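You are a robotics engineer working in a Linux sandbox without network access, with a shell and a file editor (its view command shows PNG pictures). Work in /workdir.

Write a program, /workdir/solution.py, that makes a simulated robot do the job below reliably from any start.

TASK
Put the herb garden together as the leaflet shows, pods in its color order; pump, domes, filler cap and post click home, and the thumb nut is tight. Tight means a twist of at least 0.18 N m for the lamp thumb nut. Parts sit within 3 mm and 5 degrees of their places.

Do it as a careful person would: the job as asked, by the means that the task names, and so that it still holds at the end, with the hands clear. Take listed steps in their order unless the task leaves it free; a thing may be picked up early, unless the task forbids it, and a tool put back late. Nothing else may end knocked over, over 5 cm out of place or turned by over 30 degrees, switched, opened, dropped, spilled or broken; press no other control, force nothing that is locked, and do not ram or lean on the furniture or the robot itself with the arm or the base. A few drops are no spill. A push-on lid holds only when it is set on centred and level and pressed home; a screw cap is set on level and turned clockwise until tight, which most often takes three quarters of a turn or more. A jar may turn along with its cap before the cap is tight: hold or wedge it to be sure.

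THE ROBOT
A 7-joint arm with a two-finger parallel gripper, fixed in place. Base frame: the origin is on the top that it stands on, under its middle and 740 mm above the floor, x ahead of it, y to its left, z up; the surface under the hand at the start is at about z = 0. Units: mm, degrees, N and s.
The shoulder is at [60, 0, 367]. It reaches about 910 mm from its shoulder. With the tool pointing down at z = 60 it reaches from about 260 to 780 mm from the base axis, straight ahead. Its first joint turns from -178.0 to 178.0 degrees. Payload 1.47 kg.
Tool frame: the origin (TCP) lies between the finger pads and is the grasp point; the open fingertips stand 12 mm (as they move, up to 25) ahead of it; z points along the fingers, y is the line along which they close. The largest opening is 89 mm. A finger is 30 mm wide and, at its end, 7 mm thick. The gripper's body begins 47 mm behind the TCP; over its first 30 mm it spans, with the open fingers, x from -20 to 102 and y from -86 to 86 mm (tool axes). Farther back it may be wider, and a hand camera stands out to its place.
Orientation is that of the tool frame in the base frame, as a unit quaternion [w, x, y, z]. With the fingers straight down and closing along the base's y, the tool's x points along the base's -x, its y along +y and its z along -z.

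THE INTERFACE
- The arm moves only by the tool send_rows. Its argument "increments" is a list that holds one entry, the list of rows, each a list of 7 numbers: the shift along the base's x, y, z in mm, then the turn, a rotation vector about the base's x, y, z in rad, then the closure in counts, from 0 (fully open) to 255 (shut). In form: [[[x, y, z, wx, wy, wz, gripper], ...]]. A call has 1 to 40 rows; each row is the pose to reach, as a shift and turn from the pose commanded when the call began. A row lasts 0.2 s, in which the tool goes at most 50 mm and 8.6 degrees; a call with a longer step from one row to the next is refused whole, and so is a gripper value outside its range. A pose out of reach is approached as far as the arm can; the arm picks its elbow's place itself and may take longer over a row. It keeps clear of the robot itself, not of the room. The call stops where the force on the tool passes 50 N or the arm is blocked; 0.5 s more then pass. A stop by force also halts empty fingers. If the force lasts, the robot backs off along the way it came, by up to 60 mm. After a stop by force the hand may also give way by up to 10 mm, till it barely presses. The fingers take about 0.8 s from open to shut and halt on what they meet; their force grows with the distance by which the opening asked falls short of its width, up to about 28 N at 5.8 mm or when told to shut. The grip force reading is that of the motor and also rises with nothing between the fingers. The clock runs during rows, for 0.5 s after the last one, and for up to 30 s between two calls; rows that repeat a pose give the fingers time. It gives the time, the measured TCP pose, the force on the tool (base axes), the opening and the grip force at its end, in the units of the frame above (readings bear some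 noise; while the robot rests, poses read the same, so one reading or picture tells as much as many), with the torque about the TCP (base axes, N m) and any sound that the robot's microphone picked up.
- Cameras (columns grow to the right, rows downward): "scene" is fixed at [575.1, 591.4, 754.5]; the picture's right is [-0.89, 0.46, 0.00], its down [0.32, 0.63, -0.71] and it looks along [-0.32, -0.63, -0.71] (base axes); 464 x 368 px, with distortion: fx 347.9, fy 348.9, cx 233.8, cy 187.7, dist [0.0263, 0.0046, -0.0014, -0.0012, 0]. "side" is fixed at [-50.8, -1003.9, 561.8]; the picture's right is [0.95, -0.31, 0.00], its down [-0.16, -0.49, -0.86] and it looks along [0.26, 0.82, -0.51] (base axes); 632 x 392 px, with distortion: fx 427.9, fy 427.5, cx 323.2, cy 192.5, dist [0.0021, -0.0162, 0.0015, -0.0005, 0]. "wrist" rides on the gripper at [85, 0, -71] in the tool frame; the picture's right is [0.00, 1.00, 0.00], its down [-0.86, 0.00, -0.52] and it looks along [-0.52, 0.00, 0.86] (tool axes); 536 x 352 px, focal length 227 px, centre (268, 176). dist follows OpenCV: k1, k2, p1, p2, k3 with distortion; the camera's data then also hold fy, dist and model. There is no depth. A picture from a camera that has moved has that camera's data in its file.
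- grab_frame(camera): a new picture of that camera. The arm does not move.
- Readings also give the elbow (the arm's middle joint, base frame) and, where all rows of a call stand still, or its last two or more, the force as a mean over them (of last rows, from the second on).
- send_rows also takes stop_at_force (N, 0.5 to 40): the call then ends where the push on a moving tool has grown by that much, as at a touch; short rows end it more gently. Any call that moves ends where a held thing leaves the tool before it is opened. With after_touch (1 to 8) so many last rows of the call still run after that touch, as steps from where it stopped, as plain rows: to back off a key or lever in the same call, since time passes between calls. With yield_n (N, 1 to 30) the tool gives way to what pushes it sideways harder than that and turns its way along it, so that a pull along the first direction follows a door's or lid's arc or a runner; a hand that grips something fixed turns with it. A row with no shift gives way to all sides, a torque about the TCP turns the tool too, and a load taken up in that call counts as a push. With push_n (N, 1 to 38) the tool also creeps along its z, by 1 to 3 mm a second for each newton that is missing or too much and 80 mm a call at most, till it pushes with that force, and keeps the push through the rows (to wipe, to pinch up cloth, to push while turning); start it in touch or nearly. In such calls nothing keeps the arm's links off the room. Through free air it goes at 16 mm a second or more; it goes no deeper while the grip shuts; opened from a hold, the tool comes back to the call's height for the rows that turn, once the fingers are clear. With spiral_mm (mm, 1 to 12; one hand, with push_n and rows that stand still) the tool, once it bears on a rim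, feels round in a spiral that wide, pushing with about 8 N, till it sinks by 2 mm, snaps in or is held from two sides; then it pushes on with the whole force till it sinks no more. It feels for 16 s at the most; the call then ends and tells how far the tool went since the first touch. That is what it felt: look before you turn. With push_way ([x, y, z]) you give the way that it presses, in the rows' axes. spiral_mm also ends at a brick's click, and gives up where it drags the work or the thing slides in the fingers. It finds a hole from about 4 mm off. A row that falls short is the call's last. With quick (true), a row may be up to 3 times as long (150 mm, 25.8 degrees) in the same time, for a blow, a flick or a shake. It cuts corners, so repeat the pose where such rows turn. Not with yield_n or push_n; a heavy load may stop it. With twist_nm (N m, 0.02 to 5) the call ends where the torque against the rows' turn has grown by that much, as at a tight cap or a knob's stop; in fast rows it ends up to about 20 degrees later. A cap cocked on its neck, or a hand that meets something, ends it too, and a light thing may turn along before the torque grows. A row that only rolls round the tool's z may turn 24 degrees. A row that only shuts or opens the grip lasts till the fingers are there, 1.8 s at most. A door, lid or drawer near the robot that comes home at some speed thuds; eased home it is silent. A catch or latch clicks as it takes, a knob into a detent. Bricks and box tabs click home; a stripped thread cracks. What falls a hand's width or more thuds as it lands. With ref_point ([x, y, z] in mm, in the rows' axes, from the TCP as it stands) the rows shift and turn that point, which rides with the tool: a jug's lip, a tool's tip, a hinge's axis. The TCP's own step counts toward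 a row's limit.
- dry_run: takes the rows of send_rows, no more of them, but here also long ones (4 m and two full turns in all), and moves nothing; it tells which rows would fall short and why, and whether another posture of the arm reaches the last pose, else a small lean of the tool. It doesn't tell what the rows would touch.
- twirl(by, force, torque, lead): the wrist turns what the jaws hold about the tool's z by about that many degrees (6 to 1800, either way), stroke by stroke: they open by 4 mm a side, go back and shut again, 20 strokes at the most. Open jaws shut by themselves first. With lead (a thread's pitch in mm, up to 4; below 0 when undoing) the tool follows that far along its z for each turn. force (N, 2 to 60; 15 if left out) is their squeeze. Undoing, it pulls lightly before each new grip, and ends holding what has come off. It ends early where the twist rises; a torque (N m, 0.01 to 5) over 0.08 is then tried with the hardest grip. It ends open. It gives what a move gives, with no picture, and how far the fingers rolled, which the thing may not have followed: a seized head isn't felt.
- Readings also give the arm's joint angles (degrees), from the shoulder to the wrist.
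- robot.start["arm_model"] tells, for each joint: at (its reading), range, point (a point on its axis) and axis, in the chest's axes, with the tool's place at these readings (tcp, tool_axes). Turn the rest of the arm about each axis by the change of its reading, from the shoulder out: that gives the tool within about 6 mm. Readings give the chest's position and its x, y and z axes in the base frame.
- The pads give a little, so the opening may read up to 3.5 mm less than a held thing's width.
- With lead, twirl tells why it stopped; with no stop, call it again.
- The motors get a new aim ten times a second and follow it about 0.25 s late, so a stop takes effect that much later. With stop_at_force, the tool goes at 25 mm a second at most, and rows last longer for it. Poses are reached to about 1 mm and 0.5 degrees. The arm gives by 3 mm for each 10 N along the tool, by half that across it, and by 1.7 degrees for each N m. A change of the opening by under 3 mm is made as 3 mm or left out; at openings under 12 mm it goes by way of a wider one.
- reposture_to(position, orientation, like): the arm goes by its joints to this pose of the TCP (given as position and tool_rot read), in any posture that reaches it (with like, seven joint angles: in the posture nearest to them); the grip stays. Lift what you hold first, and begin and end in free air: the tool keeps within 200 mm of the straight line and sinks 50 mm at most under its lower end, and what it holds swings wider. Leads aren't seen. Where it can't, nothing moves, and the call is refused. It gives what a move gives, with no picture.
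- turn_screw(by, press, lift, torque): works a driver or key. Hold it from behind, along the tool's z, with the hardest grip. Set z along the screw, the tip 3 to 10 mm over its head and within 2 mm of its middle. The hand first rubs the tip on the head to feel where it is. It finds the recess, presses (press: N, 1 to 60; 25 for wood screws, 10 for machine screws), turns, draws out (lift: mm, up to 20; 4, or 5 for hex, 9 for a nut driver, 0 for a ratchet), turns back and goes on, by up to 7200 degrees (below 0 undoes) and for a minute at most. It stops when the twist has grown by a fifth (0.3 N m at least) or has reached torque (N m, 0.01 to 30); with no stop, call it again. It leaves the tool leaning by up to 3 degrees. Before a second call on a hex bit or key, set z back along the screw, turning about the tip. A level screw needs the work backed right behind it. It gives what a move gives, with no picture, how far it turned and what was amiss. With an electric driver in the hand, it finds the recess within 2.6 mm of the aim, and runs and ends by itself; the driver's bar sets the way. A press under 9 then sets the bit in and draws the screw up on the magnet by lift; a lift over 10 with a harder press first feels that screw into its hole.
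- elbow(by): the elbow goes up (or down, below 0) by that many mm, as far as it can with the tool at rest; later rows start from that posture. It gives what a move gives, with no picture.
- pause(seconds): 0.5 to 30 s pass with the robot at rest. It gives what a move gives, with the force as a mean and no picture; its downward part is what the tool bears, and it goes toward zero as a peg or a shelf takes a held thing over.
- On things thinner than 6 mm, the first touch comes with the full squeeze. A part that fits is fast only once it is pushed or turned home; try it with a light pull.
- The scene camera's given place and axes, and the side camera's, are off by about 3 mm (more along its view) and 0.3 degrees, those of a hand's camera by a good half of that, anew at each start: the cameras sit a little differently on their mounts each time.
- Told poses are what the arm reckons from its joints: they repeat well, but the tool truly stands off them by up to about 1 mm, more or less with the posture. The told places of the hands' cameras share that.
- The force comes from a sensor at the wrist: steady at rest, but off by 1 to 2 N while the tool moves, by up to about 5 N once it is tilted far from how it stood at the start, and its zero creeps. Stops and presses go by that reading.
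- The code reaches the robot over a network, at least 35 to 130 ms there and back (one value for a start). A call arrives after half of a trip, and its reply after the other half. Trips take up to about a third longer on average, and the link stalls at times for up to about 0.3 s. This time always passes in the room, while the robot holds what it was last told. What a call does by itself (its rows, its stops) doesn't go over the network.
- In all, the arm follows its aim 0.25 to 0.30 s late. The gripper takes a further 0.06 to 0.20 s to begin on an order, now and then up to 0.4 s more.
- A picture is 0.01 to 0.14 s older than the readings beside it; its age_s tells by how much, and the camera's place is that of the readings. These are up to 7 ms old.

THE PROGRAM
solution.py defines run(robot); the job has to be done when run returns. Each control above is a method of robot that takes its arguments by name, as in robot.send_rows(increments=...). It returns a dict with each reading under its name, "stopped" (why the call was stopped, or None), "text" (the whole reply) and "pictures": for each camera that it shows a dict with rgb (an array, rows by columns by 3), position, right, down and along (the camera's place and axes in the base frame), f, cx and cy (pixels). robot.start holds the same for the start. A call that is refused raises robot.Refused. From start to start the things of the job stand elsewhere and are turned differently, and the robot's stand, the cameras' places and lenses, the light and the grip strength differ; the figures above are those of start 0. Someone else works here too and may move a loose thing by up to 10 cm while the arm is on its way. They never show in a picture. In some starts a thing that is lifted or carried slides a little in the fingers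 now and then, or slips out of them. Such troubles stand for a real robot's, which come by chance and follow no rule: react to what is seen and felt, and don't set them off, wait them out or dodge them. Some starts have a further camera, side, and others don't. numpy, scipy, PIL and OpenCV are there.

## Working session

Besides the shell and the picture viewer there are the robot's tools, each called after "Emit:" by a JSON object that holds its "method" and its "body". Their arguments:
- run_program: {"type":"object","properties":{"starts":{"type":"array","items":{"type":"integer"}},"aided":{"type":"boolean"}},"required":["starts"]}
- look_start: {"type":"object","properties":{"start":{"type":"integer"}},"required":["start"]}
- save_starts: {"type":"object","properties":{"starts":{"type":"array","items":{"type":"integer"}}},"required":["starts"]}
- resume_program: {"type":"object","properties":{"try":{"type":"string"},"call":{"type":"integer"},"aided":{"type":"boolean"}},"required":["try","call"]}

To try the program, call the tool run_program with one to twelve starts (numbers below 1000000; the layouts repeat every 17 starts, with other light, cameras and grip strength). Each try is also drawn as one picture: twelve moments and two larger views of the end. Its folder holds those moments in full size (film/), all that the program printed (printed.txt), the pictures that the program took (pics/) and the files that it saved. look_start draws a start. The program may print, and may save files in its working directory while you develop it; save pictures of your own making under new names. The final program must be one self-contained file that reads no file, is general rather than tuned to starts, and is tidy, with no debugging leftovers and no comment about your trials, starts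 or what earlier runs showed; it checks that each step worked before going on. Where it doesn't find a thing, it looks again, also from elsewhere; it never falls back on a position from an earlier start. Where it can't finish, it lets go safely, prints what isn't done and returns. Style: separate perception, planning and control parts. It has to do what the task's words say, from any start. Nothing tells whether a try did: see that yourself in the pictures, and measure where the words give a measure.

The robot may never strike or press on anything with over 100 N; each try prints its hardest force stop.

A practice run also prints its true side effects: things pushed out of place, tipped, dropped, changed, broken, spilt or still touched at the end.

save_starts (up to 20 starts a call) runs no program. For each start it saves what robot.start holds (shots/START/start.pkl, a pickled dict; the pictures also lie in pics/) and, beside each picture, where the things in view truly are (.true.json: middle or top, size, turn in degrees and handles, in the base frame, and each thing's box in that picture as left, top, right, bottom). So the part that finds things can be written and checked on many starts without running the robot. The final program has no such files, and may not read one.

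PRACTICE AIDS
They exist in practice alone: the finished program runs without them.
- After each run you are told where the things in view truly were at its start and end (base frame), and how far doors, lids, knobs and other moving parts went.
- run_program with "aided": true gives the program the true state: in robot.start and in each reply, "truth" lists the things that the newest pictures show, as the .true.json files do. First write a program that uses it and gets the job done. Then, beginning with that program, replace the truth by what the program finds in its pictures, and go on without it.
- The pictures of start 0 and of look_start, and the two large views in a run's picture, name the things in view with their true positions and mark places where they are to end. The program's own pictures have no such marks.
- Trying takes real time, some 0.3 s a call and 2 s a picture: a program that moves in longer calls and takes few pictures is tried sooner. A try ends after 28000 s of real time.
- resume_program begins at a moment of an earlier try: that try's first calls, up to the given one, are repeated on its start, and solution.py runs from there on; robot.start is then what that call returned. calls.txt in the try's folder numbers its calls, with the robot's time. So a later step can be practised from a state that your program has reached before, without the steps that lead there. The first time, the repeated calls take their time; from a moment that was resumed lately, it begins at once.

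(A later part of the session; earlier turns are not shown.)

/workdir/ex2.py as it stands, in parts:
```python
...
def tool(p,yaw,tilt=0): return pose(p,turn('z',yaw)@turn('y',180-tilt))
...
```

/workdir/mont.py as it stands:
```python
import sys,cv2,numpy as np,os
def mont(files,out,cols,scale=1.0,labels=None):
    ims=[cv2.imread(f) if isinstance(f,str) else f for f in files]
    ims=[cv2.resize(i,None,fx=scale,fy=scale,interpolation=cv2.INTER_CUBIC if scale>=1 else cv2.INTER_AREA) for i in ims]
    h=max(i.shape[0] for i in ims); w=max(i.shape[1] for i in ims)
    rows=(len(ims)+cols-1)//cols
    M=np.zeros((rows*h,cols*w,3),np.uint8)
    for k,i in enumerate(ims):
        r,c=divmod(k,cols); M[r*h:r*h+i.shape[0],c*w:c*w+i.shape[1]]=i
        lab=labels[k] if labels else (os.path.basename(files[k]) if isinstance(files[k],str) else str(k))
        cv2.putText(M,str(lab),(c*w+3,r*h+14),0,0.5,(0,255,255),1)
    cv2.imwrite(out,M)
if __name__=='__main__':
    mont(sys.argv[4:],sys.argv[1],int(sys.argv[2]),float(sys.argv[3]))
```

View /workdir/v/a.png

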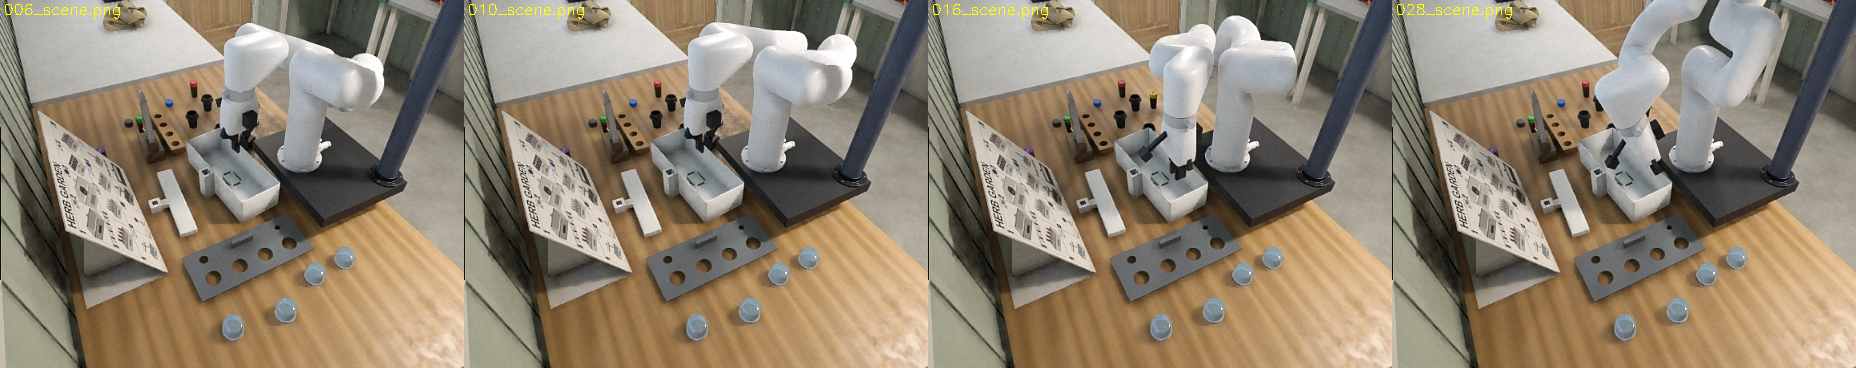

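Emit:
{"method": "run_program", "body": {"starts": [23,24,25,26,27,28,29,30,31,32,33], "aided": true}}

```text
start 23: the program ran to its end; ended at 18 s after 18 calls; force stops 0; side effects: none; picture: runs/008_start23/film.png
truly, at the start (base frame, mm): herb garden tank middle [263.0, -174.0, 44.0], turned -92.0 degrees; planting deck middle [316.0, 77.0, 18.0], turned 2.0 degrees; grow basket middle [99.0, -266.0, 29.0], turned -121.0 degrees; basil seed pod middle [238.0, -588.0, 32.0], turned -40.0 degrees; grow basket middle [176.0, -498.0, 29.0], turned -116.0 degrees; chive seed pod middle [87.0, -353.0, 32.0], turned 95.0 degrees; grow basket middle [5.0, -627.0, 29.0], turned -113.0 degrees; dill seed pod middle [121.0, -585.0, 32.0], turned -60.0 degrees; grow basket middle [425.0, -586.0, 29.0], turned 104.0 degrees; thyme seed pod middle [237.0, -688.0, 32.0], turned 86.0 degrees; water gauge middle [410.0, -476.0, 57.0], turned -99.0 degrees; grow lamp middle [433.0, -182.0, 12.0], turned -88.0 degrees; water pump middle [174.0, -407.0, 20.0], turned 171.0 degrees; grow dome middle [174.0, 204.0, 19.0], turned -78.0 degrees; grow dome middle [349.0, 248.0, 19.0], turned 77.0 degrees; grow dome middle [527.0, 105.0, 19.0], turned 46.0 degrees
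truly, at the end (base frame, mm): herb garden tank middle [263.0, -174.0, 44.0], turned -92.0 degrees; planting deck middle [316.0, 77.0, 18.0], turned 2.0 degrees; grow basket middle [99.0, -266.0, 29.0], turned -121.0 degrees; basil seed pod middle [238.0, -588.0, 32.0], turned -40.0 degrees; grow basket middle [176.0, -498.0, 29.0], turned -116.0 degrees; chive seed pod middle [87.0, -353.0, 32.0], turned 95.0 degrees; grow basket middle [5.0, -627.0, 29.0], turned -113.0 degrees; dill seed pod middle [121.0, -585.0, 32.0], turned -60.0 degrees; grow basket middle [425.0, -586.0, 29.0], turned 104.0 degrees; thyme seed pod middle [237.0, -688.0, 32.0], turned 86.0 degrees; water gauge middle [410.0, -476.0, 57.0], turned -99.0 degrees; grow lamp middle [433.0, -182.0, 12.0], turned -88.0 degrees; water pump middle [174.0, -407.0, 20.0], turned 171.0 degrees; grow dome middle [174.0, 204.0, 19.0], turned -78.0 degrees; grow dome middle [349.0, 248.0, 19.0], turned 77.0 degrees; grow dome middle [527.0, 105.0, 19.0], turned 46.0 degrees

start 24: the program ran to its end; ended at 16 s after 18 calls; force stops 0; side effects: none; picture: runs/008_start24/film.png
truly, at the start (base frame, mm): herb garden tank middle [287.0, -93.0, 44.0], turned -88.0 degrees; planting deck middle [240.0, 169.0, 18.0], turned -3.0 degrees; grow basket middle [247.0, -313.0, 29.0], turned -91.0 degrees; basil seed pod middle [144.0, -401.0, 32.0], turned 59.0 degrees; grow basket middle [208.0, -634.0, 29.0], turned 100.0 degrees; chive seed pod middle [481.0, -461.0, 32.0], turned -76.0 degrees; grow basket middle [117.0, -187.0, 29.0], turned -46.0 degrees; dill seed pod middle [381.0, -624.0, 32.0], turned 76.0 degrees; grow basket middle [412.0, -517.0, 29.0], turned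 -113.0 degrees; thyme seed pod middle [127.0, -282.0, 32.0], turned -117.0 degrees; water gauge middle [423.0, -380.0, 57.0], turned -79.0 degrees; grow lamp middle [446.0, -121.0, 12.0], turned -92.0 degrees; water pump middle [50.0, -409.0, 20.0], turned -119.0 degrees; grow dome middle [158.0, 322.0, 19.0], turned 104.0 degrees; grow dome middle [237.0, 354.0, 19.0], turned 74.0 degrees; grow dome middle [514.0, 243.0, 19.0], turned -127.0 degrees
truly, at the end (base frame, mm): herb garden tank middle [287.0, -93.0, 44.0], turned -88.0 degrees; planting deck middle [240.0, 169.0, 18.0], turned -3.0 degrees; grow basket middle [247.0, -313.0, 29.0], turned -91.0 degrees; basil seed pod middle [144.0, -401.0, 32.0], turned 59.0 degrees; grow basket middle [208.0, -634.0, 29.0], turned 100.0 degrees; chive seed pod middle [481.0, -461.0, 32.0], turned -76.0 degrees; grow basket middle [117.0, -187.0, 29.0], turned -46.0 degrees; dill seed pod middle [381.0, -624.0, 32.0], turned 76.0 degrees; grow basket middle [412.0, -517.0, 29.0], turned -113.0 degrees; thyme seed pod middle [127.0, -282.0, 32.0], turned -117.0 degrees; water gauge middle [423.0, -380.0, 57.0], turned -79.0 degrees; grow lamp middle [446.0, -121.0, 12.0], turned -92.0 degrees; water pump middle [50.0, -409.0, 20.0], turned -119.0 degrees; grow dome middle [158.0, 322.0, 19.0], turned 104.0 degrees; grow dome middle [237.0, 354.0, 19.0], turned 74.0 degrees; grow dome middle [514.0, 243.0, 19.0], turned -127.0 degrees

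start 25: the program ran to its end; ended at 18 s after 18 calls; force stops 0; side effects: none; picture: runs/008_start25/film.png
truly, at the start (base frame, mm): herb garden tank middle [265.0, -230.0, 44.0], turned -96.0 degrees; planting deck middle [280.0, 41.0, 18.0], turned 0.0 degrees; grow basket middle [39.0, -564.0, 29.0], turned -96.0 degrees; basil seed pod middle [305.0, -720.0, 32.0], turned -167.0 degrees; grow basket middle [214.0, -597.0, 29.0], turned 121.0 degrees; chive seed pod middle [325.0, -470.0, 37.0], turned -90.0 degrees; grow basket middle [202.0, -481.0, 29.0], turned 11.0 degrees; dill seed pod middle [207.0, -784.0, 32.0], turned -170.0 degrees; grow basket middle [420.0, -722.0, 29.0], turned -141.0 degrees; thyme seed pod middle [430.0, -632.0, 32.0], turned -16.0 degrees; water gauge middle [406.0, -560.0, 57.0], turned -99.0 degrees; grow lamp middle [446.0, -260.0, 12.0], turned -90.0 degrees; water pump middle [121.0, -464.0, 20.0], turned -175.0 degrees; grow dome middle [431.0, 253.0, 19.0], turned -91.0 degrees; grow dome middle [500.0, 88.0, 19.0], turned 84.0 degrees; grow dome middle [494.0, 178.0, 19.0], turned 115.0 degrees
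truly, at the end (base frame, mm): herb garden tank middle [265.0, -230.0, 44.0], turned -96.0 degrees; planting deck middle [280.0, 41.0, 18.0], turned 0.0 degrees; grow basket middle [39.0, -564.0, 29.0], turned -96.0 degrees; basil seed pod middle [305.0, -720.0, 32.0], turned -167.0 degrees; grow basket middle [214.0, -597.0, 29.0], turned 121.0 degrees; chive seed pod middle [325.0, -470.0, 37.0], turned -90.0 degrees; grow basket middle [202.0, -481.0, 29.0], turned 11.0 degrees; dill seed pod middle [207.0, -784.0, 32.0], turned -170.0 degrees; grow basket middle [420.0, -722.0, 29.0], turned -141.0 degrees; thyme seed pod middle [430.0, -632.0, 32.0], turned -16.0 degrees; water gauge middle [406.0, -560.0, 57.0], turned -99.0 degrees; grow lamp middle [446.0, -260.0, 12.0], turned -90.0 degrees; water pump middle [121.0, -464.0, 20.0], turned -175.0 degrees; grow dome middle [431.0, 253.0, 19.0], turned -91.0 degrees; grow dome middle [500.0, 88.0, 19.0], turned 84.0 degrees; grow dome middle [494.0, 178.0, 19.0], turned 115.0 degrees

start 26: the program ran to its end; ended at 19 s after 18 calls; force stops 0; side effects: none; picture: runs/008_start26/film.png
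truly, at the start (base frame, mm): herb garden tank middle [48.0, -289.0, 44.0], turned 4.0 degrees; planting deck middle [302.0, -2.0, 18.0], turned -5.0 degrees; grow basket middle [5.0, -504.0, 29.0], turned -121.0 degrees; basil seed pod middle [170.0, -444.0, 32.0], turned -77.0 degrees; grow basket middle [126.0, -785.0, 29.0], turned 33.0 degrees; chive seed pod middle [396.0, -613.0, 32.0], turned 77.0 degrees; grow basket middle [318.0, -284.0, 29.0], turned -124.0 degrees; dill seed pod middle [276.0, -379.0, 32.0], turned 143.0 degrees; grow basket middle [148.0, -510.0, 29.0], turned -84.0 degrees; thyme seed pod middle [459.0, -621.0, 32.0], turned -5.0 degrees; water gauge middle [428.0, -517.0, 57.0], turned -96.0 degrees; grow lamp middle [442.0, -269.0, 12.0], turned -92.0 degrees; water pump middle [18.0, -620.0, 20.0], turned -67.0 degrees; grow dome middle [471.0, 167.0, 19.0], turned 56.0 degrees; grow dome middle [311.0, -179.0, 19.0], turned -29.0 degrees; grow dome middle [385.0, 121.0, 19.0], turned 93.0 degrees
truly, at the end (base frame, mm): herb garden tank middle [48.0, -289.0, 44.0], turned 4.0 degrees; planting deck middle [302.0, -2.0, 18.0], turned -5.0 degrees; grow basket middle [5.0, -504.0, 29.0], turned -121.0 degrees; basil seed pod middle [170.0, -444.0, 32.0], turned -77.0 degrees; grow basket middle [126.0, -785.0, 29.0], turned 33.0 degrees; chive seed pod middle [396.0, -613.0, 32.0], turned 77.0 degrees; grow basket middle [318.0, -284.0, 29.0], turned -124.0 degrees; dill seed pod middle [276.0, -379.0, 32.0], turned 143.0 degrees; grow basket middle [148.0, -510.0, 29.0], turned -84.0 degrees; thyme seed pod middle [459.0, -621.0, 32.0], turned -5.0 degrees; water gauge middle [428.0, -517.0, 57.0], turned -96.0 degrees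; grow lamp middle [442.0, -269.0, 12.0], turned -92.0 degrees; water pump middle [18.0, -620.0, 20.0], turned -67.0 degrees; grow dome middle [471.0, 167.0, 19.0], turned 56.0 degrees; grow dome middle [311.0, -179.0, 19.0], turned -29.0 degrees; grow dome middle [385.0, 121.0, 19.0], turned 93.0 degrees

start 27: the program ran to its end; ended at 19 s after 18 calls; force stops 0; side effects: none; picture: runs/008_start27/film.png
truly, at the start (base frame, mm): herb garden tank middle [182.0, -276.0, 44.0], turned 8.0 degrees; planting deck middle [302.0, 8.0, 18.0], turned 2.0 degrees; grow basket middle [191.0, -455.0, 29.0], turned 7.0 degrees; basil seed pod middle [251.0, -662.0, 32.0], turned 103.0 degrees; grow basket middle [544.0, -528.0, 29.0], turned 30.0 degrees; chive seed pod middle [192.0, -689.0, 32.0], turned 130.0 degrees; grow basket middle [186.0, -590.0, 29.0], turned 6.0 degrees; dill seed pod middle [381.0, -745.0, 32.0], turned -32.0 degrees; grow basket middle [-16.0, -572.0, 29.0], turned 151.0 degrees; thyme seed pod middle [255.0, -499.0, 32.0], turned 27.0 degrees; water gauge middle [412.0, -519.0, 57.0], turned -79.0 degrees; grow lamp middle [427.0, -259.0, 12.0], turned -94.0 degrees; water pump middle [101.0, -492.0, 20.0], turned 81.0 degrees; grow dome middle [232.0, 214.0, 19.0], turned -45.0 degrees; grow dome middle [195.0, -124.0, 19.0], turned 100.0 degrees; grow dome middle [322.0, 143.0, 19.0], turned 29.0 degrees
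truly, at the end (base frame, mm): herb garden tank middle [182.0, -276.0, 44.0], turned 8.0 degrees; planting deck middle [302.0, 8.0, 18.0], turned 2.0 degrees; grow basket middle [191.0, -455.0, 29.0], turned 7.0 degrees; basil seed pod middle [251.0, -662.0, 32.0], turned 103.0 degrees; grow basket middle [544.0, -528.0, 29.0], turned 30.0 degrees; chive seed pod middle [192.0, -689.0, 32.0], turned 130.0 degrees; grow basket middle [186.0, -590.0, 29.0], turned 6.0 degrees; dill seed pod middle [381.0, -745.0, 32.0], turned -32.0 degrees; grow basket middle [-16.0, -572.0, 29.0], turned 151.0 degrees; thyme seed pod middle [255.0, -499.0, 32.0], turned 27.0 degrees; water gauge middle [412.0, -519.0, 57.0], turned -79.0 degrees; grow lamp middle [427.0, -259.0, 12.0], turned -94.0 degrees; water pump middle [101.0, -492.0, 20.0], turned 81.0 degrees; grow dome middle [232.0, 214.0, 19.0], turned -45.0 degrees; grow dome middle [195.0, -124.0, 19.0], turned 100.0 degrees; grow dome middle [322.0, 143.0, 19.0], turned 29.0 degrees

start 28: the program ran to its end; ended at 24 s after 18 calls; force stops 0; side effects: none; picture: runs/008_start28/film.png
truly, at the start (base frame, mm): herb garden tank middle [327.0, 64.0, 44.0], turned -46.0 degrees; planting deck middle [176.0, 256.0, 18.0], turned 46.0 degrees; grow basket middle [406.0, -166.0, 29.0], turned 99.0 degrees; basil seed pod middle [558.0, -258.0, 32.0], turned -74.0 degrees; grow basket middle [750.0, -330.0, 29.0], turned -139.0 degrees; chive seed pod middle [619.0, -357.0, 32.0], turned 105.0 degrees; grow basket middle [748.0, 53.0, 29.0], turned 110.0 degrees; dill seed pod middle [452.0, -233.0, 32.0], turned 65.0 degrees; grow basket middle [695.0, -265.0, 29.0], turned -72.0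 degrees; thyme seed pod middle [592.0, 52.0, 32.0], turned -41.0 degrees; water gauge middle [670.0, -65.0, 57.0], turned -43.0 degrees; grow lamp middle [463.0, 159.0, 12.0], turned -43.0 degrees; water pump middle [512.0, -209.0, 20.0], turned -40.0 degrees; grow dome middle [144.0, 380.0, 19.0], turned -47.0 degrees; grow dome middle [-66.0, 249.0, 19.0], turned -158.0 degrees; grow dome middle [303.0, 454.0, 19.0], turned 139.0 degrees
truly, at the end (base frame, mm): herb garden tank middle [327.0, 64.0, 44.0], turned -46.0 degrees; planting deck middle [176.0, 256.0, 18.0], turned 46.0 degrees; grow basket middle [406.0, -166.0, 29.0], turned 99.0 degrees; basil seed pod middle [558.0, -258.0, 32.0], turned -74.0 degrees; grow basket middle [750.0, -330.0, 29.0], turned -139.0 degrees; chive seed pod middle [619.0, -357.0, 32.0], turned 105.0 degrees; grow basket middle [748.0, 53.0, 29.0], turned 110.0 degrees; dill seed pod middle [452.0, -233.0, 32.0], turned 65.0 degrees; grow basket middle [695.0, -265.0, 29.0], turned -72.0 degrees; thyme seed pod middle [592.0, 52.0, 32.0], turned -41.0 degrees; water gauge middle [670.0, -65.0, 57.0], turned -43.0 degrees; grow lamp middle [463.0, 159.0, 12.0], turned -43.0 degrees; water pump middle [512.0, -209.0, 20.0], turned -40.0 degrees; grow dome middle [144.0, 380.0, 19.0], turned -47.0 degrees; grow dome middle [-66.0, 249.0, 19.0], turned -158.0 degrees; grow dome middle [303.0, 454.0, 19.0], turned 139.0 degrees

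start 29: the program ran to its end; ended at 18 s after 18 calls; force stops 0; side effects: none; picture: runs/008_start29/film.png
truly, at the start (base frame, mm): herb garden tank middle [264.0, -197.0, 44.0], turned -81.0 degrees; planting deck middle [315.0, 65.0, 18.0], turned 0.0 degrees; grow basket middle [172.0, -507.0, 29.0], turned 177.0 degrees; basil seed pod middle [121.0, -253.0, 32.0], turned 21.0 degrees; grow basket middle [541.0, -539.0, 29.0], turned -27.0 degrees; chive seed pod middle [316.0, -690.0, 32.0], turned 52.0 degrees; grow basket middle [87.0, -502.0, 29.0], turned 60.0 degrees; dill seed pod middle [201.0, -602.0, 32.0], turned -1.0 degrees; grow basket middle [469.0, -627.0, 29.0], turned 95.0 degrees; thyme seed pod middle [231.0, -530.0, 32.0], turned 179.0 degrees; water gauge middle [398.0, -533.0, 57.0], turned -90.0 degrees; grow lamp middle [440.0, -182.0, 12.0], turned -87.0 degrees; water pump middle [208.0, -424.0, 20.0], turned 125.0 degrees; grow dome middle [470.0, 218.0, 19.0], turned 78.0 degrees; grow dome middle [396.0, 182.0, 19.0], turned -76.0 degrees; grow dome middle [295.0, 185.0, 19.0], turned -169.0 degrees
truly, at the end (base frame, mm): herb garden tank middle [264.0, -197.0, 44.0], turned -81.0 degrees; planting deck middle [315.0, 65.0, 18.0], turned 0.0 degrees; grow basket middle [172.0, -507.0, 29.0], turned 177.0 degrees; basil seed pod middle [121.0, -253.0, 32.0], turned 21.0 degrees; grow basket middle [541.0, -539.0, 29.0], turned -27.0 degrees; chive seed pod middle [316.0, -690.0, 32.0], turned 52.0 degrees; grow basket middle [87.0, -502.0, 29.0], turned 60.0 degrees; dill seed pod middle [201.0, -602.0, 32.0], turned -1.0 degrees; grow basket middle [469.0, -627.0, 29.0], turned 95.0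 degrees; thyme seed pod middle [231.0, -530.0, 32.0], turned 179.0 degrees; water gauge middle [398.0, -533.0, 57.0], turned -90.0 degrees; grow lamp middle [440.0, -182.0, 12.0], turned -87.0 degrees; water pump middle [208.0, -424.0, 20.0], turned 125.0 degrees; grow dome middle [470.0, 218.0, 19.0], turned 78.0 degrees; grow dome middle [234.0, 275.0, 19.0], turned -144.0 degrees; grow dome middle [396.0, 182.0, 19.0], turned -76.0 degrees

start 30: the program ran to its end; ended at 18 s after 18 calls; force stops 0; side effects: none; picture: runs/008_start30/film.png
truly, at the start (base frame, mm): herb garden tank middle [135.0, -247.0, 44.0], turned -170.0 degrees; planting deck middle [327.0, 87.0, 18.0], turned -1.0 degrees; grow basket middle [195.0, -501.0, 29.0], turned 179.0 degrees; basil seed pod middle [43.0, -398.0, 32.0], turned -16.0 degrees; grow basket middle [561.0, -459.0, 29.0], turned 172.0 degrees; chive seed pod middle [280.0, -711.0, 32.0], turned -174.0 degrees; grow basket middle [163.0, -588.0, 29.0], turned -120.0 degrees; dill seed pod middle [490.0, -538.0, 32.0], turned -12.0 degrees; grow basket middle [248.0, -651.0, 29.0], turned -84.0 degrees; thyme seed pod middle [53.0, -702.0, 32.0], turned -180.0 degrees; water gauge middle [413.0, -509.0, 57.0], turned -83.0 degrees; grow lamp middle [399.0, -239.0, 12.0], turned -92.0 degrees; water pump middle [177.0, -413.0, 20.0], turned 65.0 degrees; grow dome middle [391.0, -57.0, 19.0], turned -103.0 degrees; grow dome middle [236.0, 287.0, 19.0], turned 34.0 degrees; grow dome middle [340.0, 228.0, 19.0], turned 159.0 degrees
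truly, at the end (base frame, mm): herb garden tank middle [135.0, -247.0, 44.0], turned -170.0 degrees; planting deck middle [327.0, 87.0, 18.0], turned -1.0 degrees; grow basket middle [195.0, -501.0, 29.0], turned 179.0 degrees; basil seed pod middle [43.0, -398.0, 32.0], turned -16.0 degrees; grow basket middle [561.0, -459.0, 29.0], turned 172.0 degrees; chive seed pod middle [280.0, -711.0, 32.0], turned -174.0 degrees; grow basket middle [163.0, -588.0, 29.0], turned -120.0 degrees; dill seed pod middle [490.0, -538.0, 32.0], turned -12.0 degrees; grow basket middle [248.0, -651.0, 29.0], turned -84.0 degrees; thyme seed pod middle [53.0, -702.0, 32.0], turned -180.0 degrees; water gauge middle [413.0, -509.0, 57.0], turned -83.0 degrees; grow lamp middle [399.0, -239.0, 12.0], turned -92.0 degrees; water pump middle [177.0, -413.0, 20.0], turned 65.0 degrees; grow dome middle [391.0, -57.0, 19.0], turned -103.0 degrees; grow dome middle [236.0, 287.0, 19.0], turned 34.0 degrees; grow dome middle [340.0, 228.0, 19.0], turned 159.0 degrees

start 31: the program ran to its end; ended at 16 s after 18 calls; force stops 0; side effects: none; picture: runs/008_start31/film.png
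truly, at the start (base frame, mm): herb garden tank middle [270.0, -245.0, 44.0], turned -91.0 degrees; planting deck middle [297.0, 16.0, 18.0], turned -3.0 degrees; grow basket middle [-9.0, -439.0, 29.0], turned 30.0 degrees; basil seed pod middle [451.0, -674.0, 32.0], turned 33.0 degrees; grow basket middle [77.0, -673.0, 29.0], turned 58.0 degrees; chive seed pod middle [74.0, -545.0, 32.0], turned -90.0 degrees; grow basket middle [575.0, -603.0, 29.0], turned -24.0 degrees; dill seed pod middle [498.0, -562.0, 32.0], turned -50.0 degrees; grow basket middle [231.0, -727.0, 29.0], turned 40.0 degrees; thyme seed pod middle [394.0, -690.0, 32.0], turned 54.0 degrees; water gauge middle [398.0, -568.0, 57.0], turned -88.0 degrees; grow lamp middle [427.0, -308.0, 12.0], turned -92.0 degrees; water pump middle [124.0, -383.0, 20.0], turned -108.0 degrees; grow dome middle [188.0, 149.0, 19.0], turned -92.0 degrees; grow dome middle [270.0, 187.0, 19.0], turned 9.0 degrees; grow dome middle [366.0, 147.0, 19.0], turned 99.0 degrees
truly, at the end (base frame, mm): herb garden tank middle [270.0, -245.0, 44.0], turned -91.0 degrees; planting deck middle [297.0, 16.0, 18.0], turned -3.0 degrees; grow basket middle [-9.0, -439.0, 29.0], turned 30.0 degrees; basil seed pod middle [451.0, -674.0, 32.0], turned 33.0 degrees; grow basket middle [77.0, -673.0, 29.0], turned 58.0 degrees; chive seed pod middle [74.0, -545.0, 32.0], turned -90.0 degrees; grow basket middle [575.0, -603.0, 29.0], turned -24.0 degrees; dill seed pod middle [498.0, -562.0, 32.0], turned -50.0 degrees; grow basket middle [231.0, -727.0, 29.0], turned 40.0 degrees; thyme seed pod middle [394.0, -690.0, 32.0], turned 54.0 degrees; water gauge middle [398.0, -568.0, 57.0], turned -88.0 degrees;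 grow lamp middle [427.0, -308.0, 12.0], turned -92.0 degrees; water pump middle [124.0, -383.0, 20.0], turned -108.0 degrees; grow dome middle [188.0, 149.0, 19.0], turned -92.0 degrees; grow dome middle [270.0, 187.0, 19.0], turned 9.0 degrees; grow dome middle [366.0, 147.0, 19.0], turned 99.0 degrees

start 32: the program ran to its end; ended at 18 s after 18 calls; force stops 0; side effects: none; picture: runs/008_start32/film.png
truly, at the start (base frame, mm): herb garden tank middle [275.0, -200.0, 44.0], turned -89.0 degrees; planting deck middle [291.0, 66.0, 18.0], turned -3.0 degrees; grow basket middle [-16.0, -477.0, 29.0], turned -136.0 degrees; basil seed pod middle [369.0, -744.0, 32.0], turned 90.0 degrees; grow basket middle [535.0, -590.0, 29.0], turned -140.0 degrees; chive seed pod middle [278.0, -723.0, 32.0], turned 170.0 degrees; grow basket middle [-30.0, -285.0, 29.0], turned -12.0 degrees; dill seed pod middle [449.0, -602.0, 32.0], turned -163.0 degrees; grow basket middle [109.0, -550.0, 29.0], turned -139.0 degrees; thyme seed pod middle [237.0, -458.0, 32.0], turned -127.0 degrees; water gauge middle [408.0, -518.0, 57.0], turned -82.0 degrees; grow lamp middle [444.0, -196.0, 12.0], turned -88.0 degrees; water pump middle [183.0, -526.0, 20.0], turned 82.0 degrees; grow dome middle [337.0, 289.0, 19.0], turned -38.0 degrees; grow dome middle [357.0, 203.0, 19.0], turned -155.0 degrees; grow dome middle [425.0, 317.0, 19.0], turned 81.0 degrees
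truly, at the end (base frame, mm): herb garden tank middle [275.0, -200.0, 44.0], turned -89.0 degrees; planting deck middle [291.0, 66.0, 18.0], turned -3.0 degrees; grow basket middle [-16.0, -477.0, 29.0], turned -136.0 degrees; basil seed pod middle [369.0, -744.0, 32.0], turned 90.0 degrees; grow basket middle [535.0, -590.0, 29.0], turned -140.0 degrees; chive seed pod middle [278.0, -723.0, 32.0], turned 170.0 degrees; grow basket middle [-30.0, -285.0, 29.0], turned -12.0 degrees; dill seed pod middle [449.0, -602.0, 32.0], turned -163.0 degrees; grow basket middle [109.0, -550.0, 29.0], turned -139.0 degrees; thyme seed pod middle [237.0, -458.0, 32.0], turned -127.0 degrees; water gauge middle [408.0, -518.0, 57.0], turned -82.0 degrees; grow lamp middle [444.0, -196.0, 12.0], turned -88.0 degrees; water pump middle [183.0, -526.0, 20.0], turned 82.0 degrees; grow dome middle [337.0, 289.0, 19.0], turned -38.0 degrees; grow dome middle [357.0, 203.0, 19.0], turned -155.0 degrees; grow dome middle [425.0, 317.0, 19.0], turned 81.0 degrees

start 33: the program ran to its end; ended at 19 s after 18 calls; force stops 0; side effects: none; picture: runs/008_start33/film.png
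truly, at the start (base frame, mm): herb garden tank middle [280.0, -97.0, 44.0], turned -93.0 degrees; planting deck middle [237.0, 165.0, 18.0], turned -2.0 degrees; grow basket middle [123.0, -164.0, 29.0], turned 65.0 degrees; basil seed pod middle [474.0, -420.0, 32.0], turned 49.0 degrees; grow basket middle [200.0, -455.0, 29.0], turned -43.0 degrees; chive seed pod middle [447.0, -478.0, 32.0], turned -72.0 degrees; grow basket middle [146.0, -258.0, 29.0], turned -8.0 degrees; dill seed pod middle [424.0, -606.0, 32.0], turned -90.0 degrees; grow basket middle [265.0, -632.0, 29.0], turned 120.0 degrees; thyme seed pod middle [134.0, -539.0, 32.0], turned 25.0 degrees; water gauge middle [397.0, -397.0, 57.0], turned -95.0 degrees; grow lamp middle [438.0, -96.0, 12.0], turned -91.0 degrees; water pump middle [224.0, -368.0, 20.0], turned -143.0 degrees; grow dome middle [375.0, 354.0, 19.0], turned -126.0 degrees; grow dome middle [178.0, 330.0, 19.0], turned -114.0 degrees; grow dome middle [233.0, 405.0, 19.0], turned 93.0 degrees
truly, at the end (base frame, mm): herb garden tank middle [280.0, -97.0, 44.0], turned -93.0 degrees; planting deck middle [237.0, 165.0, 18.0], turned -2.0 degrees; grow basket middle [123.0, -164.0, 29.0], turned 65.0 degrees; basil seed pod middle [474.0, -420.0, 32.0], turned 49.0 degrees; grow basket middle [200.0, -455.0, 29.0], turned -43.0 degrees; chive seed pod middle [447.0, -478.0, 32.0], turned -72.0 degrees; grow basket middle [146.0, -258.0, 29.0], turned -8.0 degrees; dill seed pod middle [424.0, -606.0, 32.0], turned -90.0 degrees; grow basket middle [265.0, -632.0, 29.0], turned 120.0 degrees; thyme seed pod middle [134.0, -539.0, 32.0], turned 25.0 degrees; water gauge middle [397.0, -397.0, 57.0], turned -95.0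 degrees; grow lamp middle [438.0, -96.0, 12.0], turned -91.0 degrees; water pump middle [224.0, -368.0, 20.0], turned -143.0 degrees; grow dome middle [375.0, 354.0, 19.0], turned -126.0 degrees; grow dome middle [178.0, 330.0, 19.0], turned -114.0 degrees; grow dome middle [233.0, 405.0, 19.0], turned 93.0 degrees
```

```bash
cd /workdir; grep -l refused runs/00[78]*/printed.txt
python3 mont.py v/a.png 4 0.9 $(ls runs/007_start18/pics/*wrist.png | tail -8) $(ls runs/007_start21/pics/*wrist.png | tail -8)
```

```text
(no output)
```

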